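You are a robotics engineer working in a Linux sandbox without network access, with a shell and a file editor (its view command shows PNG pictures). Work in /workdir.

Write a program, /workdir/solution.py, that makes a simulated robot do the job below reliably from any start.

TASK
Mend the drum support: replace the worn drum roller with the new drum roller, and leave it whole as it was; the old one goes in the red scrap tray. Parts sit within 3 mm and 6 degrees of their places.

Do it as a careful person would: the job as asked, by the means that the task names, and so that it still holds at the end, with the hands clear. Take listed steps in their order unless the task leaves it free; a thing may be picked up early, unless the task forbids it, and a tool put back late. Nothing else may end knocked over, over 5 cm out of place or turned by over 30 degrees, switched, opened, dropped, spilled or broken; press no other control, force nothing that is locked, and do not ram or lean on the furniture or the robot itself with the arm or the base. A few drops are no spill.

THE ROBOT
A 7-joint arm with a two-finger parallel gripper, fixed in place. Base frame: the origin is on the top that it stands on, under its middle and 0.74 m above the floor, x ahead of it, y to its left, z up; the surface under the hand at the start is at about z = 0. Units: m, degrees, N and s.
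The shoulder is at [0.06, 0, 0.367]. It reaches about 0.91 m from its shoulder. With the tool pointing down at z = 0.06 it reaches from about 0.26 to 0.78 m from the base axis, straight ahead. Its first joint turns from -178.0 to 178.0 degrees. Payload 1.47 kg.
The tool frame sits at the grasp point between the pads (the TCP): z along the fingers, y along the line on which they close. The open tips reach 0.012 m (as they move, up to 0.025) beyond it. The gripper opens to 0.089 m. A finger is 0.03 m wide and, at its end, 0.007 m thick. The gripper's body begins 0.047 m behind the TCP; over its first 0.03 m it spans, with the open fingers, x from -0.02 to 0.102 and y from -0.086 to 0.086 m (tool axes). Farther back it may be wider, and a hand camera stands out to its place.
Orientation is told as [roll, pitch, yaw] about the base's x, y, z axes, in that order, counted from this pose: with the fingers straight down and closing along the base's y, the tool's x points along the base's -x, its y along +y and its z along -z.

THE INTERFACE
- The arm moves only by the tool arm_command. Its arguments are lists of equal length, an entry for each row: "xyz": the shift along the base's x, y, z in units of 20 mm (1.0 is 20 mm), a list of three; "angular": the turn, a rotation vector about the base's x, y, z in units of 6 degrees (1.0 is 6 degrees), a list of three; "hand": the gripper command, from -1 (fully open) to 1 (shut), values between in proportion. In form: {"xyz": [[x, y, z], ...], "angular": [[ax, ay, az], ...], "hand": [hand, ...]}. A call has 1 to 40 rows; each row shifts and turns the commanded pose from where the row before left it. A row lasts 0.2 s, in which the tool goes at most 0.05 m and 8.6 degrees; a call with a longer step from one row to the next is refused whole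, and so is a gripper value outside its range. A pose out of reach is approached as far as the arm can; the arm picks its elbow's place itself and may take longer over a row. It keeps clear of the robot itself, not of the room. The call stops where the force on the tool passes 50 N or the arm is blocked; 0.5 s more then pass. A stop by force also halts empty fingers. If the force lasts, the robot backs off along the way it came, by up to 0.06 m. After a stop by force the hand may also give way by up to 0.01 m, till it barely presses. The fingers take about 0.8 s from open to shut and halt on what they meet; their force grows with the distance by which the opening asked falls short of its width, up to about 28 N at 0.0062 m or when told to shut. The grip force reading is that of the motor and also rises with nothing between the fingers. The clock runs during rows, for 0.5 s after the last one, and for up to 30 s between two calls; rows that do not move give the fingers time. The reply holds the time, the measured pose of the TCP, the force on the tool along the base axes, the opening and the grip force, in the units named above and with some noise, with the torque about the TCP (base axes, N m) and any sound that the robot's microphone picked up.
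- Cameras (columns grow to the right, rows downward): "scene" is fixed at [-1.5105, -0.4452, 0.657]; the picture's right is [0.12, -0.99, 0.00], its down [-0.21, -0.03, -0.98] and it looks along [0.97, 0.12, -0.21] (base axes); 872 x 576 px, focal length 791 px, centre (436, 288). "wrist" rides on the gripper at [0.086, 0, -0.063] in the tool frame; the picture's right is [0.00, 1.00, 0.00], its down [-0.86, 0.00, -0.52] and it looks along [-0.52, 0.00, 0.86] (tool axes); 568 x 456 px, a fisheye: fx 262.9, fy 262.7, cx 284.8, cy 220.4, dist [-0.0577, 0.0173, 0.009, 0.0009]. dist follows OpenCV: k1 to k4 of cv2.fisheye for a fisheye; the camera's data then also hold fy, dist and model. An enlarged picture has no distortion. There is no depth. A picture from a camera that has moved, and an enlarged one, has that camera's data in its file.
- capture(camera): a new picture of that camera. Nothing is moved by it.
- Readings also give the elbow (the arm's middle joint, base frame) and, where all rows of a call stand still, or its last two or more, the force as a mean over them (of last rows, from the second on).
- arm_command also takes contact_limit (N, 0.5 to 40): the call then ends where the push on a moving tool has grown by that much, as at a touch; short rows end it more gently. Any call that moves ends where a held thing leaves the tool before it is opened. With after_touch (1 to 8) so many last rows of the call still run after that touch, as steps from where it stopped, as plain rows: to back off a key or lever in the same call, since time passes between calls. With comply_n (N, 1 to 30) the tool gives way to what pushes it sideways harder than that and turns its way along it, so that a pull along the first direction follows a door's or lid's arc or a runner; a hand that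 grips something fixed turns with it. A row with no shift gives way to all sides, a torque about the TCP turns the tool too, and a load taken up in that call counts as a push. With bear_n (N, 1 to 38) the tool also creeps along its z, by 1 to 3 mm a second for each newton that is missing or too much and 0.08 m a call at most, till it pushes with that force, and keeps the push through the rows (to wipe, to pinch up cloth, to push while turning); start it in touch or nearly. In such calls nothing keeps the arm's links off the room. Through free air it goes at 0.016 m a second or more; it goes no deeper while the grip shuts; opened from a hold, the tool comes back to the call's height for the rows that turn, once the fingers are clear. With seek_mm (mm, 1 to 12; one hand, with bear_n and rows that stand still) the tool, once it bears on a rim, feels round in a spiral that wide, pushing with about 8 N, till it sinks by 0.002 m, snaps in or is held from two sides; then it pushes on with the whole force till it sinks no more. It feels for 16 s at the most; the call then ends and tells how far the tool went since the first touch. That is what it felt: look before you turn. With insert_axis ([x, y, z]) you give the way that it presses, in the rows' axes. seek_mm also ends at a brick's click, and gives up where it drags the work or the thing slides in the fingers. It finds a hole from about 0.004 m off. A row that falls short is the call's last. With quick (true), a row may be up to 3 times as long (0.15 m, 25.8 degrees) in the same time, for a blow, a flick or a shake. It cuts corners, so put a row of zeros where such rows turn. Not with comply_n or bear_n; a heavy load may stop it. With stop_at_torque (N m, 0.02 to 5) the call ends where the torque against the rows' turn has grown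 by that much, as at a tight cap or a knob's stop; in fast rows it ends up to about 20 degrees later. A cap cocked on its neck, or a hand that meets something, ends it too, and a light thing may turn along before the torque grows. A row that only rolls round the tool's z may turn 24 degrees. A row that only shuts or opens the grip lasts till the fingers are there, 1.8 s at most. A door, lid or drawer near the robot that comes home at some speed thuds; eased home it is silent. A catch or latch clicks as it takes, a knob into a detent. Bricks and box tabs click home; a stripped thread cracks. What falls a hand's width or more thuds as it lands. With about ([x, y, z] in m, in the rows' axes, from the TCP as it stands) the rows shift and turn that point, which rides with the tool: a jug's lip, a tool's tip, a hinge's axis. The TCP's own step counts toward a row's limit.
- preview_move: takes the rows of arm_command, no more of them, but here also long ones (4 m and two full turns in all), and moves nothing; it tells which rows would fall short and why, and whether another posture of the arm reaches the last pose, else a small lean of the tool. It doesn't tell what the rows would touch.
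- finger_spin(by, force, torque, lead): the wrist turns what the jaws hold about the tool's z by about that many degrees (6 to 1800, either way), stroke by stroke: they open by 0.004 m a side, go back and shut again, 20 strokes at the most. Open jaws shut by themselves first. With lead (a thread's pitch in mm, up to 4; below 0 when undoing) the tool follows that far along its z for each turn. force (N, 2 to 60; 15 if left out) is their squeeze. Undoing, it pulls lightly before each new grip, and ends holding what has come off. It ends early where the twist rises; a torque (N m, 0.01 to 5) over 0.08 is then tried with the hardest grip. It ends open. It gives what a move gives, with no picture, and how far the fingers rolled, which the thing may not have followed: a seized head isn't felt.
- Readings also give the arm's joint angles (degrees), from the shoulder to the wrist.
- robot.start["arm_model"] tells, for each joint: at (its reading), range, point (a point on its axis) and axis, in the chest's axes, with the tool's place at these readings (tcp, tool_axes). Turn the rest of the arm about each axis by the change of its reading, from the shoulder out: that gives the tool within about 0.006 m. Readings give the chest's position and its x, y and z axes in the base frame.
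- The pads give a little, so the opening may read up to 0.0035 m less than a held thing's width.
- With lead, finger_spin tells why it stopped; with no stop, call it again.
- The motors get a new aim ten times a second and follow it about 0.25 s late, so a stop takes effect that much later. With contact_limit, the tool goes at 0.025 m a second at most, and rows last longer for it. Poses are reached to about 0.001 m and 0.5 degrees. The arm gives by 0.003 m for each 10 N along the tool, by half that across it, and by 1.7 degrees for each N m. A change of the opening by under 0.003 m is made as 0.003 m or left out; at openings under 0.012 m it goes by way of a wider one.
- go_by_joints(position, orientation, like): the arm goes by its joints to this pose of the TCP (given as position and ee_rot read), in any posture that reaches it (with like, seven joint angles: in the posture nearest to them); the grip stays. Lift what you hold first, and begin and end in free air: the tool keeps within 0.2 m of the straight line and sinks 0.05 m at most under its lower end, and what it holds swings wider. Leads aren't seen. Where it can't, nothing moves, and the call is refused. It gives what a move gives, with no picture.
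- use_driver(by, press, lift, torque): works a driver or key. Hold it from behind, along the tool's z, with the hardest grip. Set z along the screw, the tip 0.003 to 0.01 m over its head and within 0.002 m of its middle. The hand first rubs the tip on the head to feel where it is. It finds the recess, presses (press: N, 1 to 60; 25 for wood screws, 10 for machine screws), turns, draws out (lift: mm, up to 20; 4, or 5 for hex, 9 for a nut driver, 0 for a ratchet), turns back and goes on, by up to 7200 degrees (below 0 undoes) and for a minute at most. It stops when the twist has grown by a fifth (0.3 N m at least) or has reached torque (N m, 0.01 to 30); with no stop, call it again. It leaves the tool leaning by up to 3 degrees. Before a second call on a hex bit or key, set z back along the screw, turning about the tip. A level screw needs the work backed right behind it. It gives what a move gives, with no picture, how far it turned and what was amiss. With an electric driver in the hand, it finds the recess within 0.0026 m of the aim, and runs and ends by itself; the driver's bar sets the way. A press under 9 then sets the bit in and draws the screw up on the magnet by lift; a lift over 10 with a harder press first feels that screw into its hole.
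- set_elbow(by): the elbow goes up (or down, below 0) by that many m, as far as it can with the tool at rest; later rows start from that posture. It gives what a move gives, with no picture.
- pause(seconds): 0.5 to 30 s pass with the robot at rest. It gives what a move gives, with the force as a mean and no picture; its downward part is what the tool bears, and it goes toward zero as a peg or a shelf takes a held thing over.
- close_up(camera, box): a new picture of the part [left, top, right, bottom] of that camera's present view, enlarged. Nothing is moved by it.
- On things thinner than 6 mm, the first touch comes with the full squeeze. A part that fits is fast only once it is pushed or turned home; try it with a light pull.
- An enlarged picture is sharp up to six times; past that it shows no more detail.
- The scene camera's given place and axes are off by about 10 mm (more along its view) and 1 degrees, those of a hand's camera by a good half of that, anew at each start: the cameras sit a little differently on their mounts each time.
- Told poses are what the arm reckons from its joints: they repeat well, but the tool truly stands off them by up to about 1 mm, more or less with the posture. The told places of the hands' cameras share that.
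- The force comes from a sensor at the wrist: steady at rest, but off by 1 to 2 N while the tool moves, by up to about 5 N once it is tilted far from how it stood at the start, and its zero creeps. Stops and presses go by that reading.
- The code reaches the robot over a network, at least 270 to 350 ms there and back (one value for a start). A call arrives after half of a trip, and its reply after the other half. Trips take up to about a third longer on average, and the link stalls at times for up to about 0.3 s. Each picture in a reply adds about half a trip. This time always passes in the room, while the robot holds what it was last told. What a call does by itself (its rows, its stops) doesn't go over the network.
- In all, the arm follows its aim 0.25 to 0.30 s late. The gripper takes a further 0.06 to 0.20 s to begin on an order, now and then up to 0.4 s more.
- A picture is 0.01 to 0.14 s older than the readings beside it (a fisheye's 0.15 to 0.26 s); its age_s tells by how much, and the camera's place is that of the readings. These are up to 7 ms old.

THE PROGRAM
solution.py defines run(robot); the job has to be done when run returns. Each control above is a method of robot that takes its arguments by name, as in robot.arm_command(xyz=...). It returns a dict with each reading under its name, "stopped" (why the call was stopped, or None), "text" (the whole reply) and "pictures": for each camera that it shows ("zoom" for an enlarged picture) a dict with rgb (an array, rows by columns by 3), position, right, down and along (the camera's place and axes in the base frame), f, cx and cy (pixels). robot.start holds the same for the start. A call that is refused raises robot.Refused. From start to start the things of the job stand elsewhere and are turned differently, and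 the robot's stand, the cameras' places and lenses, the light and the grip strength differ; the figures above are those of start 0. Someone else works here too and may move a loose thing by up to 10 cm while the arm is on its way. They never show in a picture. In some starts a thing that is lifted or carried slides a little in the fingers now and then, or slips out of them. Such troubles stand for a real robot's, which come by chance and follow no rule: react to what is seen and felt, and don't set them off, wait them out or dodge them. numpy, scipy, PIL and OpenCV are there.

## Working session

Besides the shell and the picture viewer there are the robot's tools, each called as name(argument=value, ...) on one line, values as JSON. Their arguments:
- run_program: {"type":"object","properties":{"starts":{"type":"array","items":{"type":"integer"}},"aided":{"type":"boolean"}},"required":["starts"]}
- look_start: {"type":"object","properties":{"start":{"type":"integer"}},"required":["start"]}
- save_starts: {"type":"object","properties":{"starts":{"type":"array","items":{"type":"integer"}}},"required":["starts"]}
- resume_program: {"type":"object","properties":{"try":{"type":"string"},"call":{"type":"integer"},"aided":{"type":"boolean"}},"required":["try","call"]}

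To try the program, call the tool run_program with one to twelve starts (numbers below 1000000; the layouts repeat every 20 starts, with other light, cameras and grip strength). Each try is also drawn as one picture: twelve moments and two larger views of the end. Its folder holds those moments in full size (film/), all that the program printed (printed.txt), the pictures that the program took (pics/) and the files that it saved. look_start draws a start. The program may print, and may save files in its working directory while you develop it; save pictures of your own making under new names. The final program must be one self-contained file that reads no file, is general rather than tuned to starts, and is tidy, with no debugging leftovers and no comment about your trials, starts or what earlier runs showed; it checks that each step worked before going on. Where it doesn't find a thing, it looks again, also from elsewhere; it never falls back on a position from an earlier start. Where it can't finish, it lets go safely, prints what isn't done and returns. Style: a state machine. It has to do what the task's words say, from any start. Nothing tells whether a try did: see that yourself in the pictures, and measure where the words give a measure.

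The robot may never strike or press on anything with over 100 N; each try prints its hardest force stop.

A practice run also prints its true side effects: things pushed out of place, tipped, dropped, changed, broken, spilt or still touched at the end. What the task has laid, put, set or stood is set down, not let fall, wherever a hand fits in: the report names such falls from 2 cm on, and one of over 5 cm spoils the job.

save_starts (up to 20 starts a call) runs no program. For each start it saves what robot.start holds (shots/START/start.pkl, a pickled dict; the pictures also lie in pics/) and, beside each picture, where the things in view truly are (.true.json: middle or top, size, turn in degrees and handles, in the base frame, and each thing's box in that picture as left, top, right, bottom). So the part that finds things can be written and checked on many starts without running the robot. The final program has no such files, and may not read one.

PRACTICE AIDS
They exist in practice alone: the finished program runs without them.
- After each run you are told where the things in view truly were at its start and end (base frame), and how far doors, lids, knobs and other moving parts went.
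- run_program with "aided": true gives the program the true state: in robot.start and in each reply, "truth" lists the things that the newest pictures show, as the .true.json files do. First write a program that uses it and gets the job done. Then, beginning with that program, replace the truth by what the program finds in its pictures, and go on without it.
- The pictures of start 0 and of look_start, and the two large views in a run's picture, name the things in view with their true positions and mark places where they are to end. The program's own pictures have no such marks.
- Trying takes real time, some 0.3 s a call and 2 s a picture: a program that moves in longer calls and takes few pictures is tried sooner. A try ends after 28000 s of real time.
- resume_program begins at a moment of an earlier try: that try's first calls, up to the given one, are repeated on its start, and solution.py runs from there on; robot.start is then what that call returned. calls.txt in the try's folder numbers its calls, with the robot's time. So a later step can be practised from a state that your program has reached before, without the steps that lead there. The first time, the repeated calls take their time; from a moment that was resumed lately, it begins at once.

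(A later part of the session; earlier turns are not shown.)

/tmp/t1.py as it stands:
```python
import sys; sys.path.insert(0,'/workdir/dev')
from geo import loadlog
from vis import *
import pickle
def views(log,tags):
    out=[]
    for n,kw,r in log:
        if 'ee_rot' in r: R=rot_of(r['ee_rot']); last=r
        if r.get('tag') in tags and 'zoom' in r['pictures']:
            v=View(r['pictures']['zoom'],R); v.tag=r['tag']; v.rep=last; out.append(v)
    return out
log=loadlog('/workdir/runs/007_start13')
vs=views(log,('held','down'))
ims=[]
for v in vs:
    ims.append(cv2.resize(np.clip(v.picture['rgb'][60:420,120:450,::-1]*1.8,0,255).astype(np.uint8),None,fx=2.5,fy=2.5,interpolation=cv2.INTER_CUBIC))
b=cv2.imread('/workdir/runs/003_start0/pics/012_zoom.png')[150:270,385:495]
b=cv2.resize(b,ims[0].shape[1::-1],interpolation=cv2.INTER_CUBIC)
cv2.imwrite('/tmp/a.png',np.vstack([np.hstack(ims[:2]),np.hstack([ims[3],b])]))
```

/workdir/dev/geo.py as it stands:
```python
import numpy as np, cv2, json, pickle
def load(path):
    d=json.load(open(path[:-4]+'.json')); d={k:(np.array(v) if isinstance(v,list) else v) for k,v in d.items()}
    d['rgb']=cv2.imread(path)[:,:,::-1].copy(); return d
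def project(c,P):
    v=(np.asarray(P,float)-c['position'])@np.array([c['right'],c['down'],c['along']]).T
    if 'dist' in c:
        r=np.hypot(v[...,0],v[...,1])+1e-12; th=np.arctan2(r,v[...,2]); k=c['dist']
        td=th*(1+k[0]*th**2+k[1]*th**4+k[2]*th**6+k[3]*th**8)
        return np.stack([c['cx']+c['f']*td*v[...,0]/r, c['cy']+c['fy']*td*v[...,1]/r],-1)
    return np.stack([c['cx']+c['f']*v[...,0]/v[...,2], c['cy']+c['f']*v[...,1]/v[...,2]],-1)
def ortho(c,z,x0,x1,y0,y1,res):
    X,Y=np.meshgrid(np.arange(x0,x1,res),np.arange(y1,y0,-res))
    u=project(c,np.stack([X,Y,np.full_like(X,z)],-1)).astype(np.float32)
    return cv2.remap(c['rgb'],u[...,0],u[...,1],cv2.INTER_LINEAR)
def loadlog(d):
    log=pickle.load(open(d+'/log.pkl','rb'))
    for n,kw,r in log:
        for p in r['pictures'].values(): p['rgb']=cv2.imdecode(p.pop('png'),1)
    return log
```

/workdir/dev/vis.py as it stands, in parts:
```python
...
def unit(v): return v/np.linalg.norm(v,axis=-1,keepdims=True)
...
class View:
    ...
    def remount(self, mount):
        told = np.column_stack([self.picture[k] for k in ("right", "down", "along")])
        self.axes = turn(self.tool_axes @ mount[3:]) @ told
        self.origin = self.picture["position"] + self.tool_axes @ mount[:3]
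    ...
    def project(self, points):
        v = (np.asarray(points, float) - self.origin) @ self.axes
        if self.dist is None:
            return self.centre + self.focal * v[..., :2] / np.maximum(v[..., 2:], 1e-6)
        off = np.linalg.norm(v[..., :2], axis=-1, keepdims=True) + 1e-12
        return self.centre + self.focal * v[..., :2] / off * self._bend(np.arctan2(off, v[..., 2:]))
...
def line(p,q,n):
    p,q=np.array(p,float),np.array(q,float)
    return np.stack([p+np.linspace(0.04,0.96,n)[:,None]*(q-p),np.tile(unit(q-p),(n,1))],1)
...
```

View /tmp/s.png

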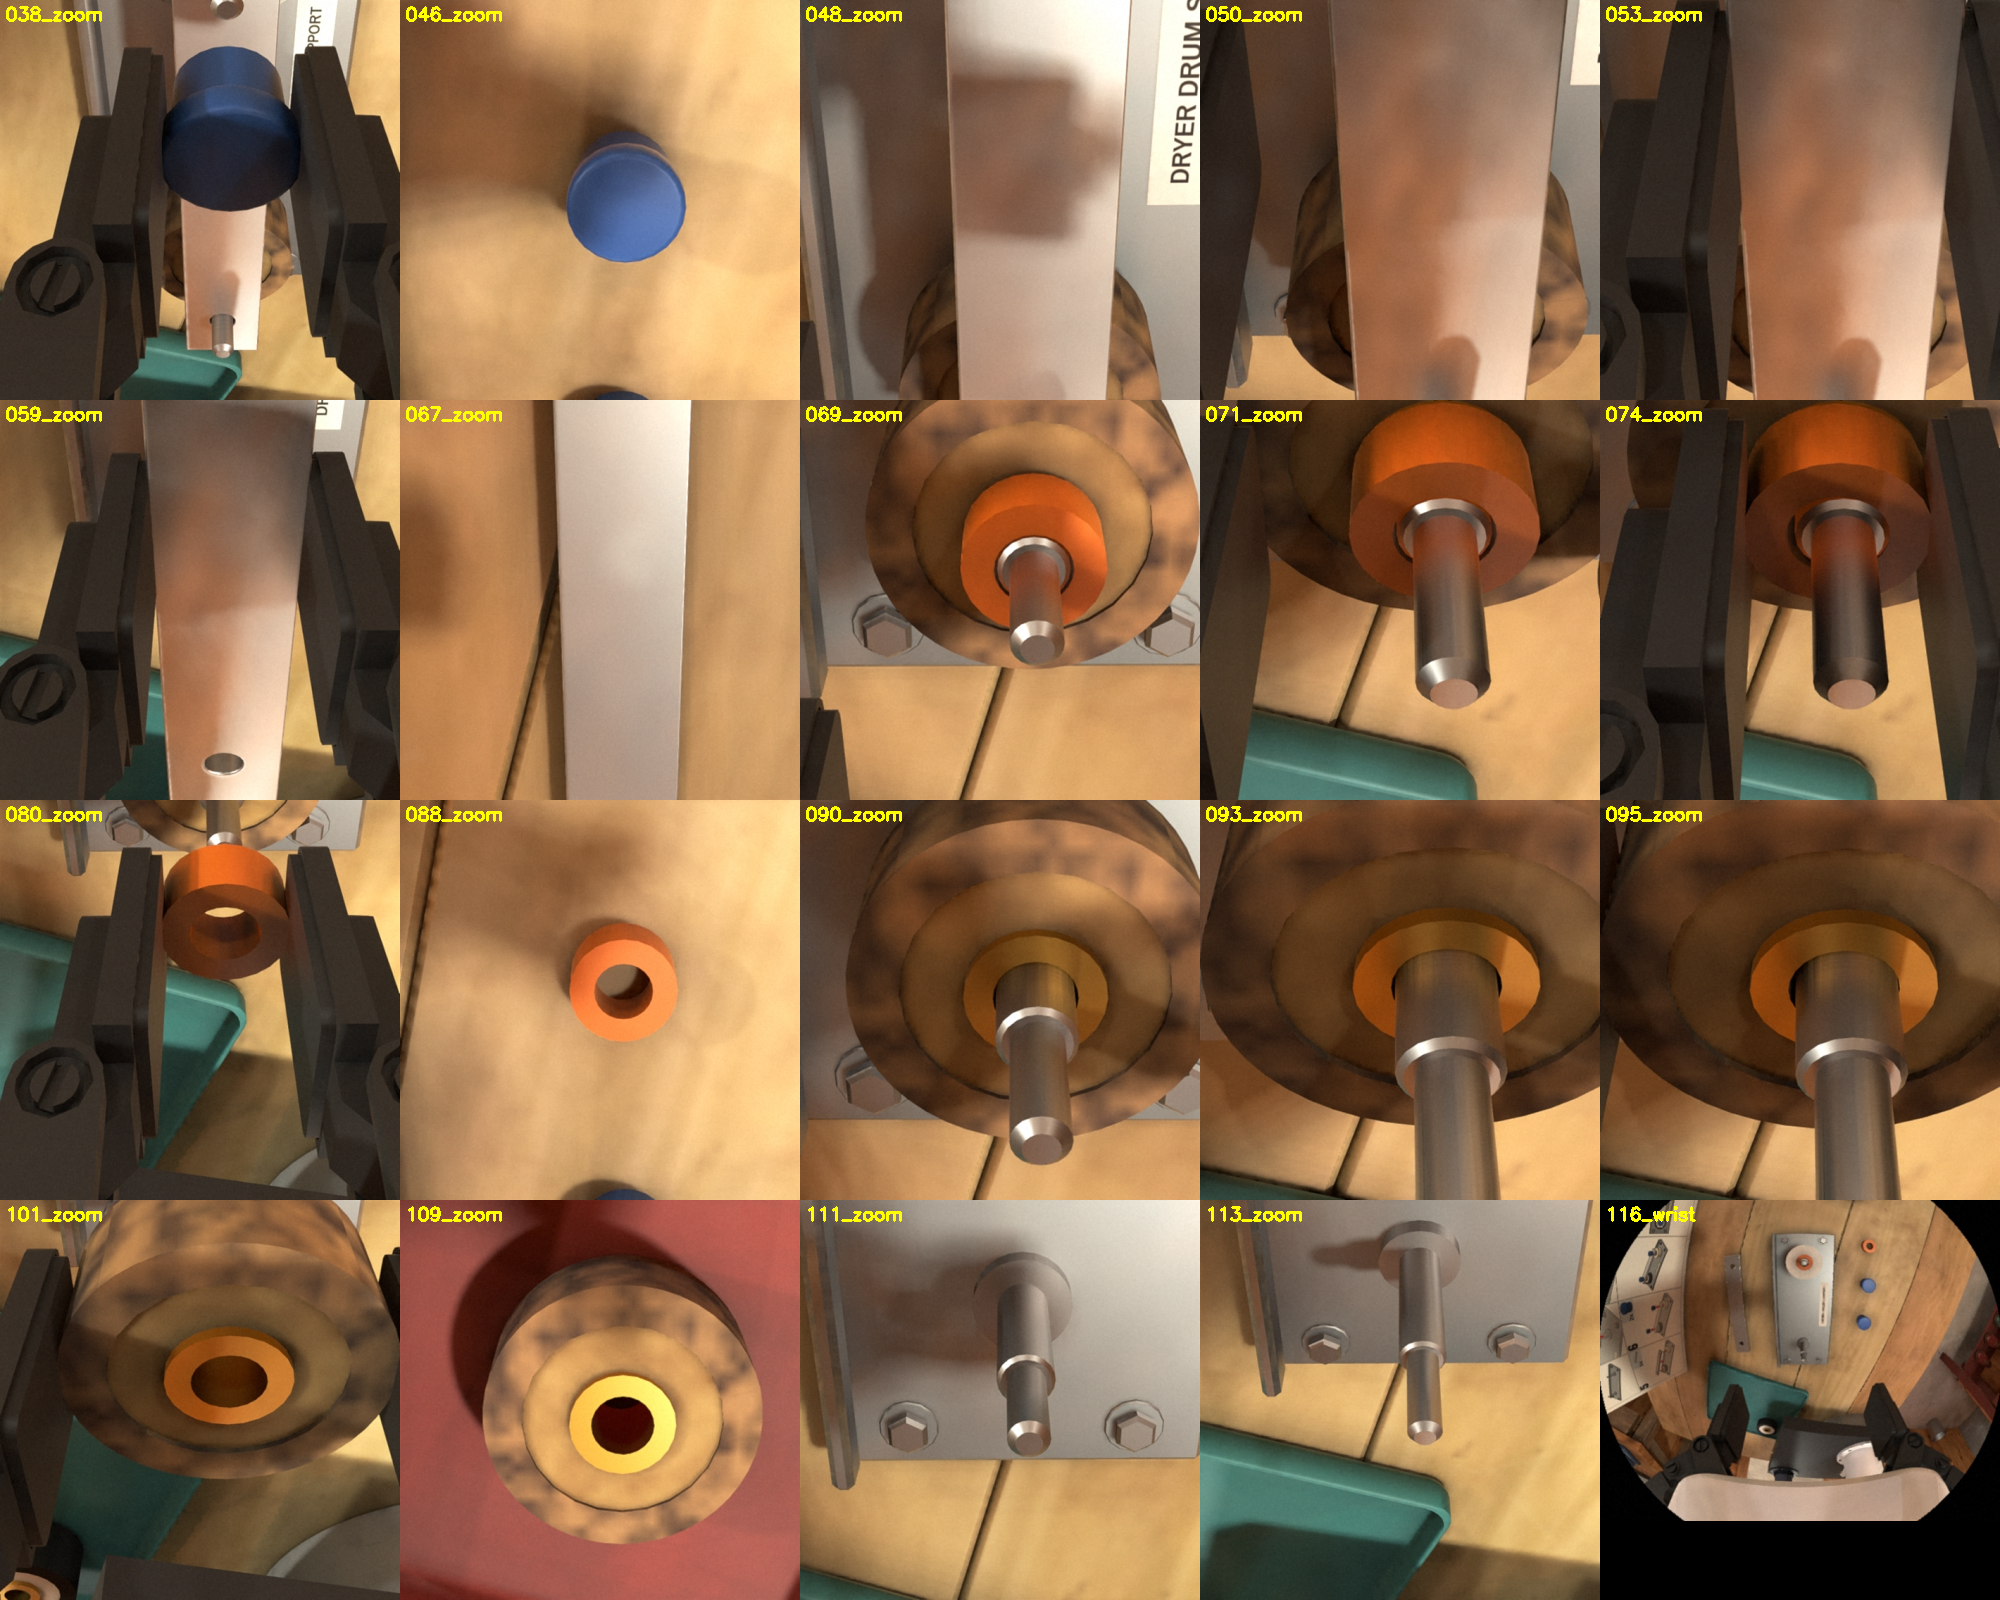

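View /tmp/s2.png

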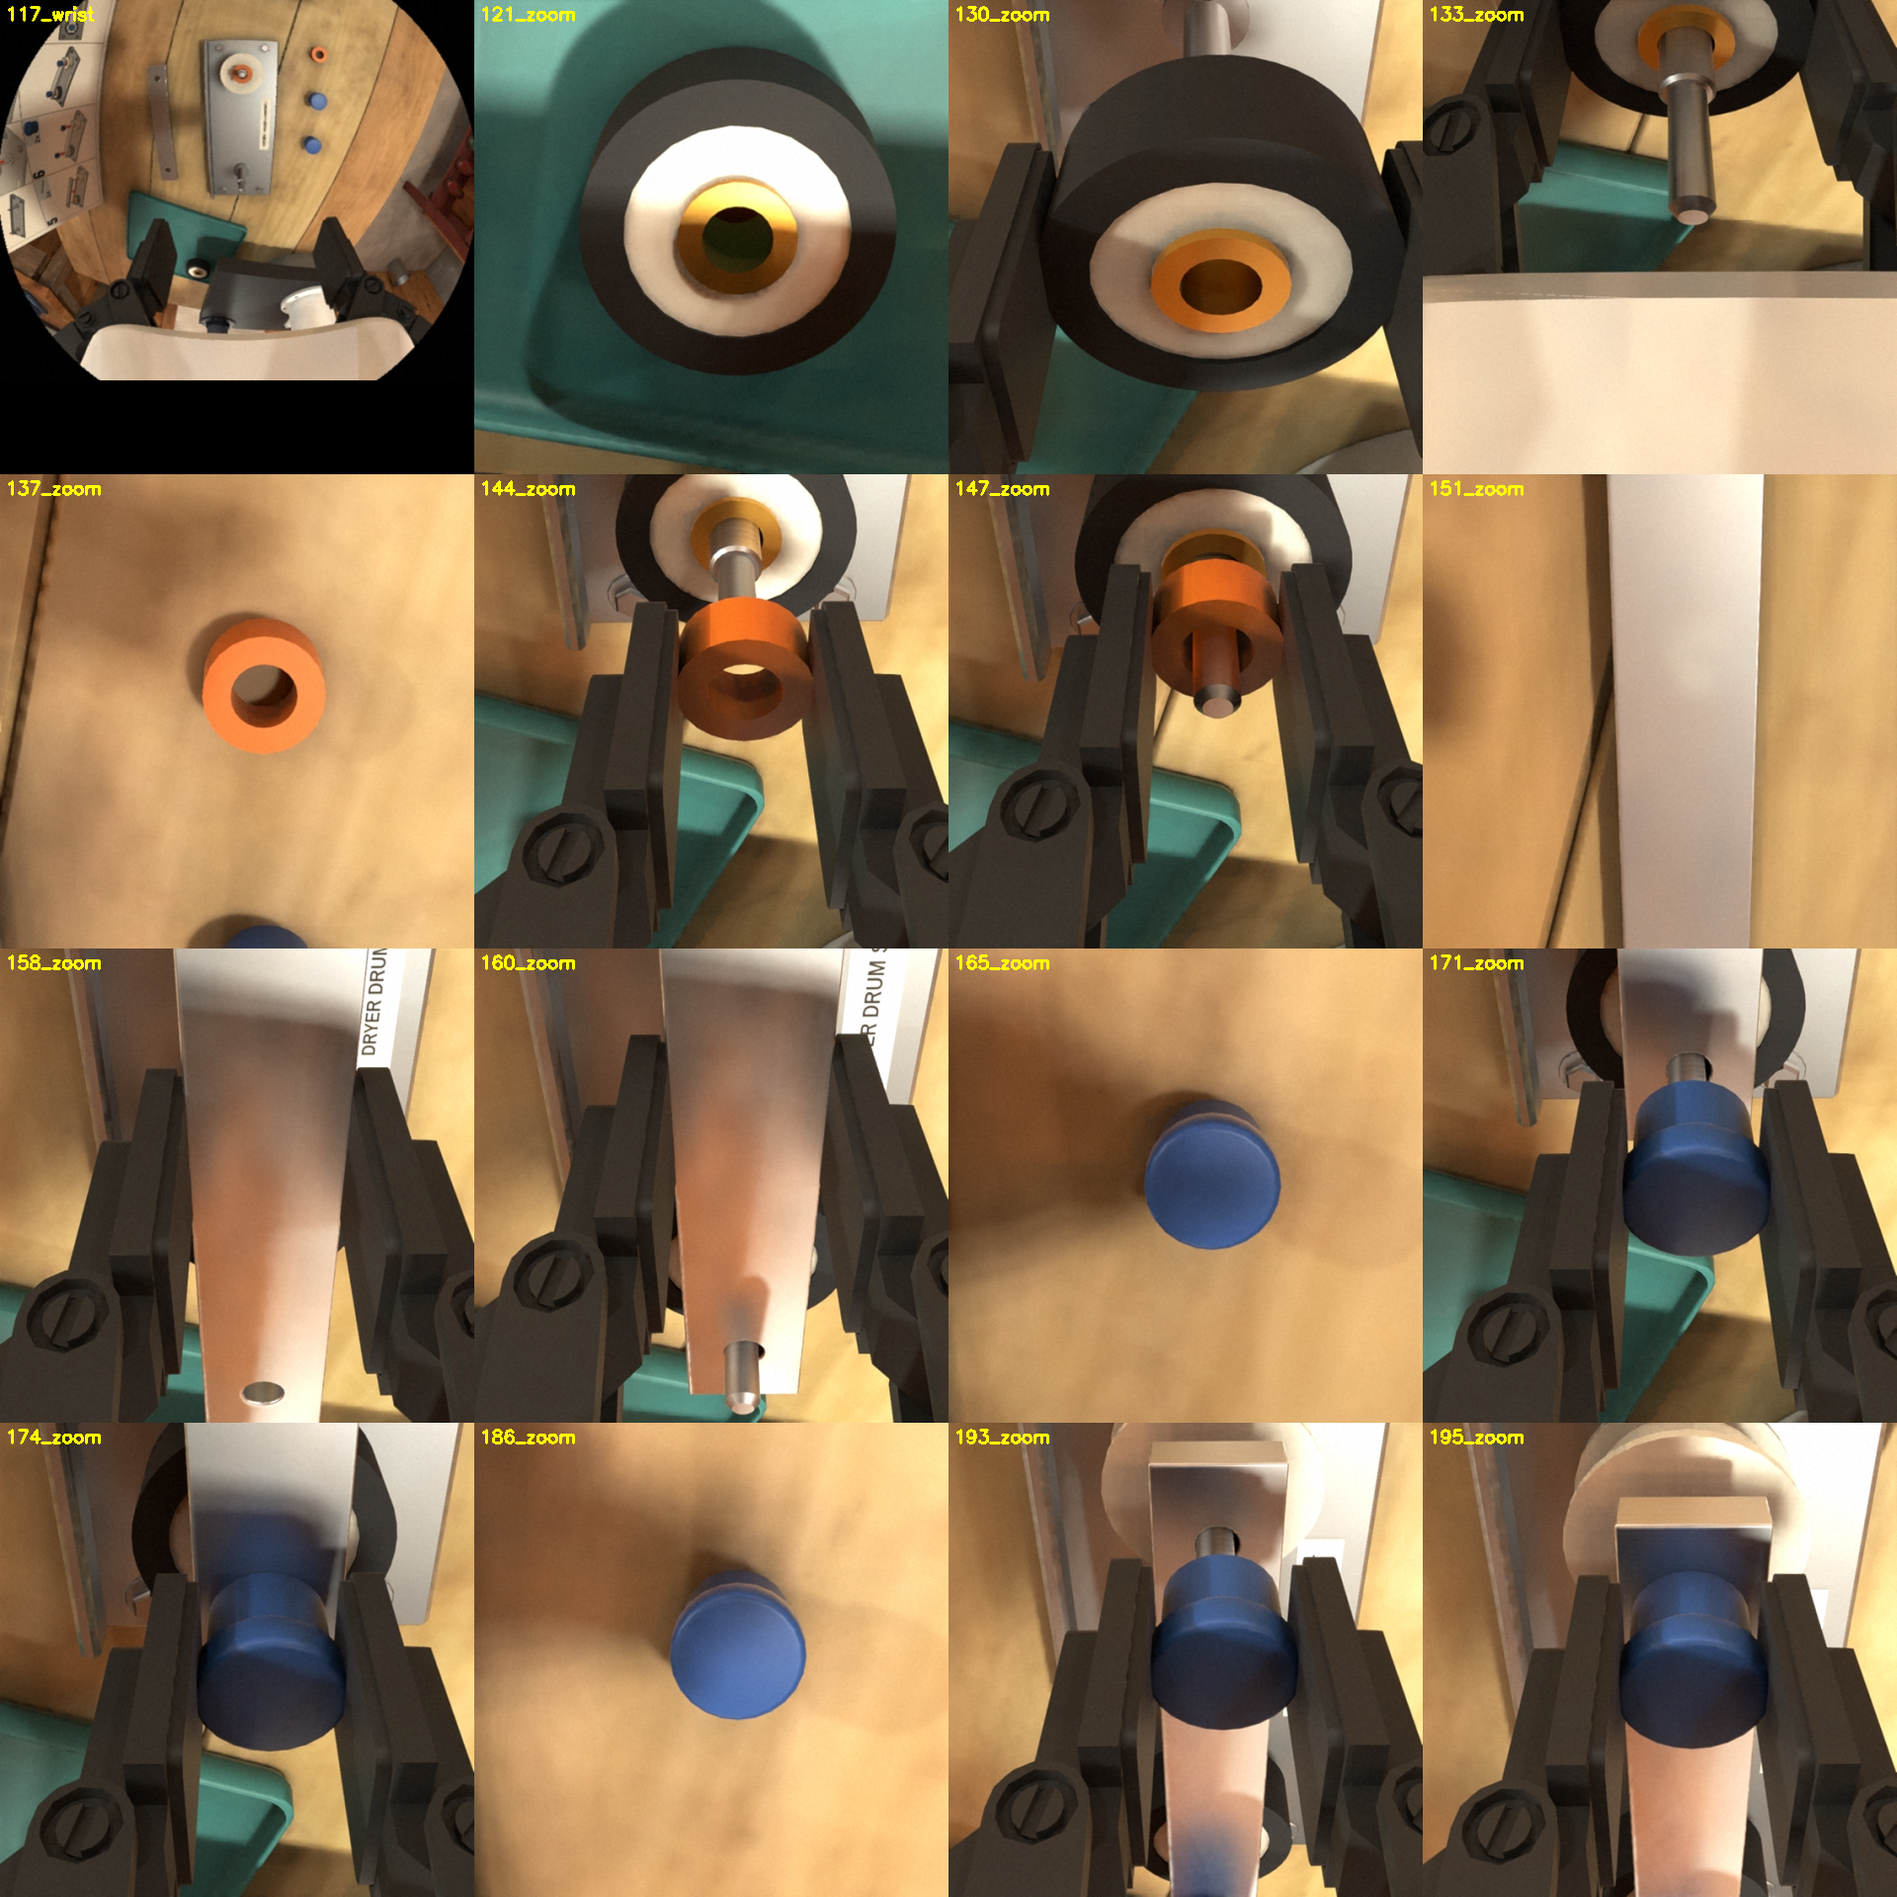

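```bash
cd /workdir; grep -h PULL runs/007_start*/printed.txt | cut -c1-330; cat > /tmp/t3.py <<'E'
import sys; sys.path.insert(0,'/workdir/dev')
from geo import *
log=loadlog('/workdir/runs/007_start2')
cp=np.array(log[0][2]['position'])
for n,kw,r in log[1:48]:
    if n=='arm_command': cp=cp+0.02*np.sum(kw['xyz'],0)
    elif n=='go_by_joints': cp=np.array(kw['position'])
    else: continue
    print(n[:3],len(kw.get('xyz',[])),np.round((r['position']-cp)*1000,1),np.round(r['ee_rot'],1),r['wrist_force'],r['stopped'])
    if r['stopped']: cp[2]=r['position'][2]
print(log[10][2]['text']); print(log[9][2]['text']); print(log[9][2].keys())
E
python /tmp/t3.py
```

```text
PULL grip 27.8 [(-2.8, np.float64(0.3)), (-5.5, np.float64(0.3)), (-8.9, np.float64(0.3)), (0.4, np.float64(5.1))] True
PULL grip 27.8 [(-3.1, np.float64(0.1)), (-6.8, np.float64(0.1)), (-10.2, np.float64(0.1)), (-0.1, np.float64(4.6))] True
PULL grip 25.7 [(-2.4, np.float64(-0.1)), (-5.5, np.float64(-0.1)), (-10.0, np.float64(-0.1)), (-0.3, np.float64(5.4))] True
PULL grip 26.3 [(-2.7, np.float64(-0.5)), (-6.1, np.float64(-0.5)), (-9.4, np.float64(-0.4)), (0.2, np.float64(4.5))] True
PULL grip 20.8 [(-2.8, np.float64(0.4)), (-6.2, np.float64(0.4)), (-9.6, np.float64(0.4)), (0.3, np.float64(4.7))] True
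PULL grip 20.7 [(-2.8, np.float64(0.1)), (-5.9, np.float64(0.1)), (-9.3, np.float64(0.1)), (-12.8, np.float64(0.5)), (-13.9, np.float64(1.0)), (-13.6, np.float64(1.8)), (-14.3, np.float64(3.3)), (-14.6, np.float64(4.2)), (0.3, np.float64(11.7))] True
PULL grip 28.2 [(-2.5, np.float64(-0.1)), (-5.7, np.float64(0.0)), (-8.6, np.float64(0.0)), (-12.1, np.float64(0.3)), (-13.0, np.float64(1.8)), (-1.5, np.float64(8.6))] True
PULL grip 28.3 [(-3.0, np.float64(-0.6)), (-6.3, np.float64(-0.5)), (-11.9, np.float64(-0.5)), (-0.1, np.float64(4.5))] True
PULL grip 28.0 [(-1.2, np.float64(0.1)), (-4.1, np.float64(0.1)), (-6.2, np.float64(0.1)), (-10.6, np.float64(0.1)), (-11.8, np.float64(0.8)), (-11.8, np.float64(1.4)), (-12.0, np.float64(2.8)), (-12.5, np.float64(3.2)), (1.9, np.float64(10.5))] True
PULL grip 28.1 [(-3.0, np.float64(-0.1)), (-6.1, np.float64(-0.1)), (-0.1, np.float64(4.3))] True
PULL grip 22.3 [(-2.3, np.float64(0.2)), (-4.2, np.float64(0.2)), (-6.5, np.float64(0.3)), (-8.4, np.float64(0.3)), (-10.8, np.float64(0.2)), (-11.2, np.float64(0.9)), (-11.4, np.float64(1.2)), (-11.6, np.float64(2.1)), (-12.1, np.float64(3.2)), (-12.4, np.float64(3.3)), (-0.1, np.float64(13.4))] True
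PULL grip 22.2 [(-2.7, np.float64(-0.2)), (-5.9, np.float64(-0.2)), (-9.1, np.float64(-0.2)), (-0.2, np.float64(5.3))] True
PULL grip 28.1 [(-3.0, np.float64(0.4)), (-6.7, np.float64(0.4)), (-10.4, np.float64(0.4)), (0.0, np.float64(5.0))] True
PULL grip 28.7 [(-2.9, np.float64(0.0)), (-6.2, np.float64(0.0)), (-9.2, np.float64(0.0)), (-0.2, np.float64(5.1))] True
PULL grip 28.3 [(-2.2, np.float64(0.2)), (-5.2, np.float64(0.2)), (-8.2, np.float64(0.2)), (1.0, np.float64(5.5))] True
PULL grip 27.8 [(-2.5, np.float64(-0.2)), (-5.7, np.float64(-0.2)), (-11.2, np.float64(-0.2)), (0.3, np.float64(5.1))] True
PULL grip 28.3 [(-3.0, np.float64(0.2)), (-6.1, np.float64(0.2)), (-9.0, np.float64(0.2)), (-0.1, np.float64(4.4))] True
PULL grip 28.0 [(-3.0, np.float64(-0.6)), (-6.6, np.float64(-0.6)), (-0.1, np.float64(3.6))] True
PULL grip 28.2 [(-3.2, np.float64(-0.1)), (-6.8, np.float64(-0.1)), (-12.8, np.float64(-0.1)), (0.0, np.float64(5.2))] True
PULL grip 28.1 [(-3.2, np.float64(-0.2)), (-6.4, np.float64(-0.1)), (-9.5, np.float64(-0.1)), (-13.1, np.float64(0.7)), (-14.1, np.float64(1.4)), (-1.2, np.float64(8.9))] True
arm 1 [ 0.1 -0.2  0. ] [0. 0. 0.] [-0.1, 0.0, -0.1] None
arm 8 [ 0.1 -0.6  0. ] [0.2 0.1 0.1] [-0.2, 0.2, 0.2] None
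go_ 0 [ 0.4 -0.8 -0.7] [-1.000e-01 -1.000e-01  1.761e+02] [0.0, -0.1, 0.0] None
arm 4 [-0.2  0.1  0. ] [ 0.000e+00 -1.000e-01  1.762e+02] [-0.1, -0.1, 0.4] None
arm 11 [ 0.2  0.3 -0.6] [-1.000e-01  1.000e-01 -1.138e+02] [0.0, 0.1, 0.0] None
arm 20 [-0.3 -0.  -0.3] [-2.000e-01  1.000e-01  1.061e+02] [0.0, 0.1, -0.1] None
arm 11 [-0.3  0.2  0.1] [ 0.000e+00 -1.000e-01  1.762e+02] [0.0, 0.1, 0.0] None
arm 5 [ 0.3  0.2 -0.3] [ 0.000e+00 -1.000e-01  1.761e+02] [0.0, -0.2, 0.1] None
arm 5 [ 0.  -0.2 -0.1] [ 0.000e+00 -1.000e-01  1.761e+02] [0.0, -0.1, 0.0] None
arm 1 [ 0.  -0.1 -0.1] [ 1.000e-01 -1.000e-01  1.761e+02] [0.0, 0.6, 0.3] None
arm 3 [ 0.  -0.1 -1.3] [ 1.000e-01 -1.000e-01  1.761e+02] [0.9, -0.1, -2.5] None
arm 3 [ 0.  -0.1 -2.4] [ 1.000e-01 -1.000e-01  1.761e+02] [1.2, -0.5, -5.7] None
arm 3 [ 0.  -0.1 -3.6] [ 1.000e-01 -1.000e-01  1.761e+02] [1.8, -0.7, -8.6] None
arm 3 [-0.2  0.2 -4.5] [ 1.000e-01 -1.000e-01  1.762e+02] [3.0, -0.8, -12.1] None
arm 3 [-0.7  0.6 -4.2] [ 1.000e-01 -1.000e-01  1.762e+02] [1.3, -0.5, -13.0] None
arm 3 [ 0.7 -0.2  1.4] [ 0.000e+00 -1.000e-01  1.761e+02] [-4.0, 2.0, -1.5] None
arm 5 [0.1 0.3 0.2] [ 1.000e-01 -1.000e-01  1.761e+02] [-0.2, 0.1, -0.2] None
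arm 11 [0.7 0.3 3.5] [ 0.000e+00 -1.000e-01  1.761e+02] [-0.4, -0.3, 0.8] stopped in row 11: the force on the tool changed by as much as was asked; the commanded pose now lies on the row's line, as far along as the tool got
arm 3 [0.6 0.1 1.3] [1.000e-01 1.000e-01 1.761e+02] [-0.4, 0.4, 3.4] None
arm 3 [0.6 0.1 2.7] [  0.    0.  176.1] [-3.1, 1.2, 6.8] None
arm 3 [0.6 0.2 4.2] [ 0.000e+00 -1.000e-01  1.761e+02] [-4.4, 1.5, 8.8] None
arm 3 [0.7 0.3 5.6] [ 0.000e+00 -1.000e-01  1.761e+02] [-6.5, 2.3, 13.2] None
arm 3 [0.7 0.4 7.1] [0.000e+00 1.000e-01 1.762e+02] [-6.0, 2.8, 14.5] None
arm 3 [0.7 0.4 8.5] [  0.    0.  176.2] [-7.8, 3.4, 18.8] None
arm 3 [ 0.7  0.3 10. ] [  0.    0.  176.2] [-8.9, 3.7, 21.0] None
arm 3 [ 0.7  0.1 10.9] [  0.    0.  176.2] [-9.9, 4.0, 22.9] None
arm 3 [ 0.8 -0.1 11.2] [0.000e+00 1.000e-01 1.762e+02] [-10.2, 4.4, 23.4] None
arm 1 [ 0.7 -0.1 11.1] [  0.    0.  176.1] [-0.1, -0.1, 0.3] None
arm 2 [-0.9 -0.1 -0.4] [ 1.000e-01 -1.000e-01  1.761e+02] [-0.2, -0.1, -0.1] None
arm 6 [ 0.   0.2 -0.8] [  0.    0.  176.1] [-0.1, 0.0, -0.2] None
arm 5 [-0.2  0.1 -0.7] [  0.    0.  176.1] [-0.2, 0.2, 0.2] None
arm 1 [-0.1  0.1 -0.6] [  0.    0.  176.1] [-0.2, 0.0, 0.0] None
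arm 3 [-0.2  0.1 -1.8] [  0.    0.  176.1] [0.6, -0.3, -3.0] None
arm 3 [-0.2  0.1 -2.9] [  0.    0.  176.1] [1.1, -0.5, -6.3] None
arm 3 [-0.2  0.1 -4.1] [  0.    0.  176.1] [2.9, -1.4, -11.9] None
arm 3 [ 0.  -0.2 -0.3] [1.000e-01 0.000e+00 1.761e+02] [-0.1, -0.2, -0.1] None
arm 5 [-0.2  0.2 -0.9] [  0.    0.  176.1] [-0.2, 0.1, -0.3] None
1.86 times; it has an f, cx and cy of its own
clock: 18.2
position: [0.4657, -0.167, 0.1997]
ee_rot: [-0.2, 0.1, 106.1]
wrist_force: [0.0, 0.1, -0.1]
mean force: [-0.03, -0.09, -0.02]
moment: [-0.01, -0.01, 0.0]
finger_gap: 0.0888
finger_force: 0.1
joint angles: [-11.8, 5.3, -10.6, 133.8, 1.5, 40.8, 50.4]
elbow: [0.1349, -0.0249, 0.6539]
joints allow a turn about the tool's z of: [120.0, -220.0]
chest position: [-0.0, -0.0, 0.3669]
chest axes: [[1.0, 0.0, 0.0], [0.0, 1.0, 0.0], [0.0, 0.0, 1.0]]
dict_keys(['stopped', 'text', 'clock', 'position', 'ee_rot', 'wrist_force', 'mean force', 'moment', 'finger_gap', 'finger_force', 'joint angles', 'elbow', "joints allow a turn about the tool's z of", 'chest position', 'chest axes', 'truth', 'pictures', 'tag'])
```

```bash
cd /workdir; cat > /tmp/t4.py <<'E'
import json,glob,numpy as np,pickle
for s in range(20):
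    T={}
    for f in glob.glob(f'/workdir/shots/{s}/pics/*.true.json'):
        d=json.load(open(f)); d=d if isinstance(d,list) else d.get('things',d)
        for t in d: T[t['name']]=t
    if s==0: print(T.keys()); print(T['support bracket'])
    def pol(n):
        if n not in T: return '      -      '
        c=T[n].get('centre',T[n].get('top')); return '(%5.2f,%5.2f r%.2f)'%(c[0],c[1],np.hypot(c[0]-0.06,c[1]))
    print(s,*[pol(n) for n in ('new drum roller','worn drum roller','idler pulley')],[pol(n) for n in T if 'scrap' in n or 'spares' in n], T.get('support bracket',{}).get('turn'))
E
python /tmp/t4.py
```

```text
dict_keys(['support bracket', 'new drum roller', 'idler pulley', 'keeper bar', 'axle cap', 'worn drum roller', 'red scrap tray', 'drum support leaflet'])
{'name': 'support bracket', 'centre': [0.355, 0.234, 0.037], 'size': [0.25, 0.1, 0.074], 'yaw': 15.0, 'tilt': 0, 'foot_top_z': [0.0, 0.074], 'box': [241, 363, 282, 376]}
0 ( 0.01, 0.24 r0.25) ( 0.28, 0.21 r0.31) ( 0.43, 0.25 r0.45) ['( 0.64, 0.26 r0.64)'] None
1 ( 0.49,-0.62 r0.75) ( 0.27,-0.44 r0.49) ( 0.17,-0.32 r0.34) ['( 0.07,-0.20 r0.21)', '( 0.07,-0.20 r0.21)'] None
2 ( 0.84,-0.18 r0.80) ( 0.54,-0.17 r0.51) ( 0.39,-0.16 r0.37) ['( 0.19,-0.21 r0.25)'] None
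3 ( 0.68, 0.42 r0.75) ( 0.51, 0.19 r0.49) ( 0.38, 0.13 r0.34) ['( 0.28,-0.01 r0.22)', '( 0.28,-0.01 r0.22)'] None
4 ( 0.68, 0.48 r0.79) ( 0.51, 0.33 r0.56) ( 0.40, 0.22 r0.41) ['( 0.25, 0.02 r0.19)'] None
5 ( 0.01, 0.24 r0.25) ( 0.29, 0.21 r0.31) ( 0.44, 0.24 r0.45) ['( 0.66, 0.27 r0.65)', '( 0.66, 0.27 r0.65)'] None
6 ( 0.79,-0.24 r0.77) ( 0.54,-0.27 r0.55) ( 0.40,-0.21 r0.40) ['( 0.18,-0.27 r0.30)', '( 0.18,-0.27 r0.30)'] None
7 ( 0.65, 0.40 r0.71) ( 0.44, 0.21 r0.43) ( 0.36, 0.08 r0.31) ['( 0.24,-0.04 r0.19)', '( 0.24,-0.04 r0.19)'] None
8       -       ( 0.41, 0.23 r0.41) ( 0.56, 0.22 r0.54) ['( 0.70, 0.27 r0.70)', '( 0.70, 0.27 r0.70)'] None
9 ( 0.01, 0.24 r0.25) ( 0.28, 0.23 r0.32) ( 0.43, 0.22 r0.43) ['( 0.63, 0.25 r0.63)', '( 0.63, 0.25 r0.63)'] None
10 ( 0.66, 0.53 r0.80) ( 0.44, 0.32 r0.50) ( 0.32, 0.23 r0.35) ['( 0.23, 0.08 r0.18)', '( 0.23, 0.08 r0.18)'] None
11 ( 0.84,-0.04 r0.78) ( 0.57,-0.08 r0.52) ( 0.44,-0.01 r0.38) ['( 0.27,-0.05 r0.22)', '( 0.27,-0.05 r0.22)'] None
12 ( 0.75,-0.13 r0.70) ( 0.47,-0.17 r0.45) ( 0.34,-0.11 r0.30) ['( 0.17,-0.17 r0.20)'] None
13 ( 0.01, 0.23 r0.24) ( 0.30, 0.23 r0.33) ( 0.45, 0.24 r0.46) ['( 0.65, 0.26 r0.65)'] None
14 ( 0.79,-0.13 r0.74) ( 0.52,-0.17 r0.49) ( 0.38,-0.11 r0.34) ['( 0.20,-0.15 r0.20)'] None
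15       -       ( 0.36, 0.28 r0.41) ( 0.51, 0.26 r0.52) ['( 0.71, 0.25 r0.70)'] None
16 ( 0.84,-0.18 r0.80) ( 0.59,-0.23 r0.58) ( 0.46,-0.17 r0.43) ['( 0.23,-0.20 r0.26)', '( 0.23,-0.20 r0.26)'] None
17 ( 0.84,-0.09 r0.78) ( 0.56,-0.09 r0.51) ( 0.41,-0.10 r0.37) ['( 0.24,-0.12 r0.22)', '( 0.24,-0.12 r0.22)'] None
18 ( 0.79,-0.23 r0.76) ( 0.54,-0.28 r0.55) ( 0.39,-0.27 r0.42) ['( 0.15,-0.27 r0.28)', '( 0.15,-0.27 r0.28)'] None
19 ( 0.12, 0.23 r0.24) ( 0.41, 0.21 r0.41) ( 0.56, 0.25 r0.56) ['( 0.71, 0.27 r0.70)', '( 0.71, 0.27 r0.70)'] None
```

```bash
cd /workdir; cat > /tmp/t5.py <<'E'
exec(open('/tmp/t1.py').read().split("log=loadlog")[0])
cal=pickle.load(open('/tmp/cal.pkl','rb'))
s=2; x=cal[s]; print(np.round(x,4))
log=loadlog(f'/workdir/runs/007_start{s}')
vs=views(log,('cal','hover'))
A,B=x[6:8],x[8:10]; ex=unit(B-A); ey=np.array([-ex[1],ex[0]]); M=(A+B)/2
ims=[]
res=0.0002
for v in [vs[0],vs[1],vs[2]]:
    v.remount(x[:6])
    U,V=np.meshgrid(np.arange(-0.14,0.14,res),np.arange(0.06,-0.06,-res))
    P=np.concatenate([M+U[...,None]*ex+V[...,None]*ey,np.full(U.shape+(1,),0.006)],-1)
    px=v.project(P).astype(np.float32)
    im=cv2.remap(v.picture['rgb'],px[...,0],px[...,1],cv2.INTER_CUBIC)[:,:,::-1].copy()
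    for u in range(-130,131,10):
        c=int(round((u/1000+0.14)/res)); cv2.line(im,(c,0),(c,12),(0,255,0),1); cv2.putText(im,str(u),(c-12,25),0,0.4,(0,255,0))
    for w in range(-50,51,10):
        r=int(round((0.06-w/1000)/res)); cv2.line(im,(0,r),(12,r),(0,255,0),1); cv2.putText(im,str(w),(14,r+4),0,0.4,(0,255,0))
    ims.append(im)
cv2.imwrite('/tmp/a.png',np.vstack(ims))
E
python /tmp/t5.py
```

```text
[-0.0049  0.0006 -0.0047  0.0106 -0.002  -0.001   0.5409 -0.172   0.3912
 -0.1625  0.0815]
```

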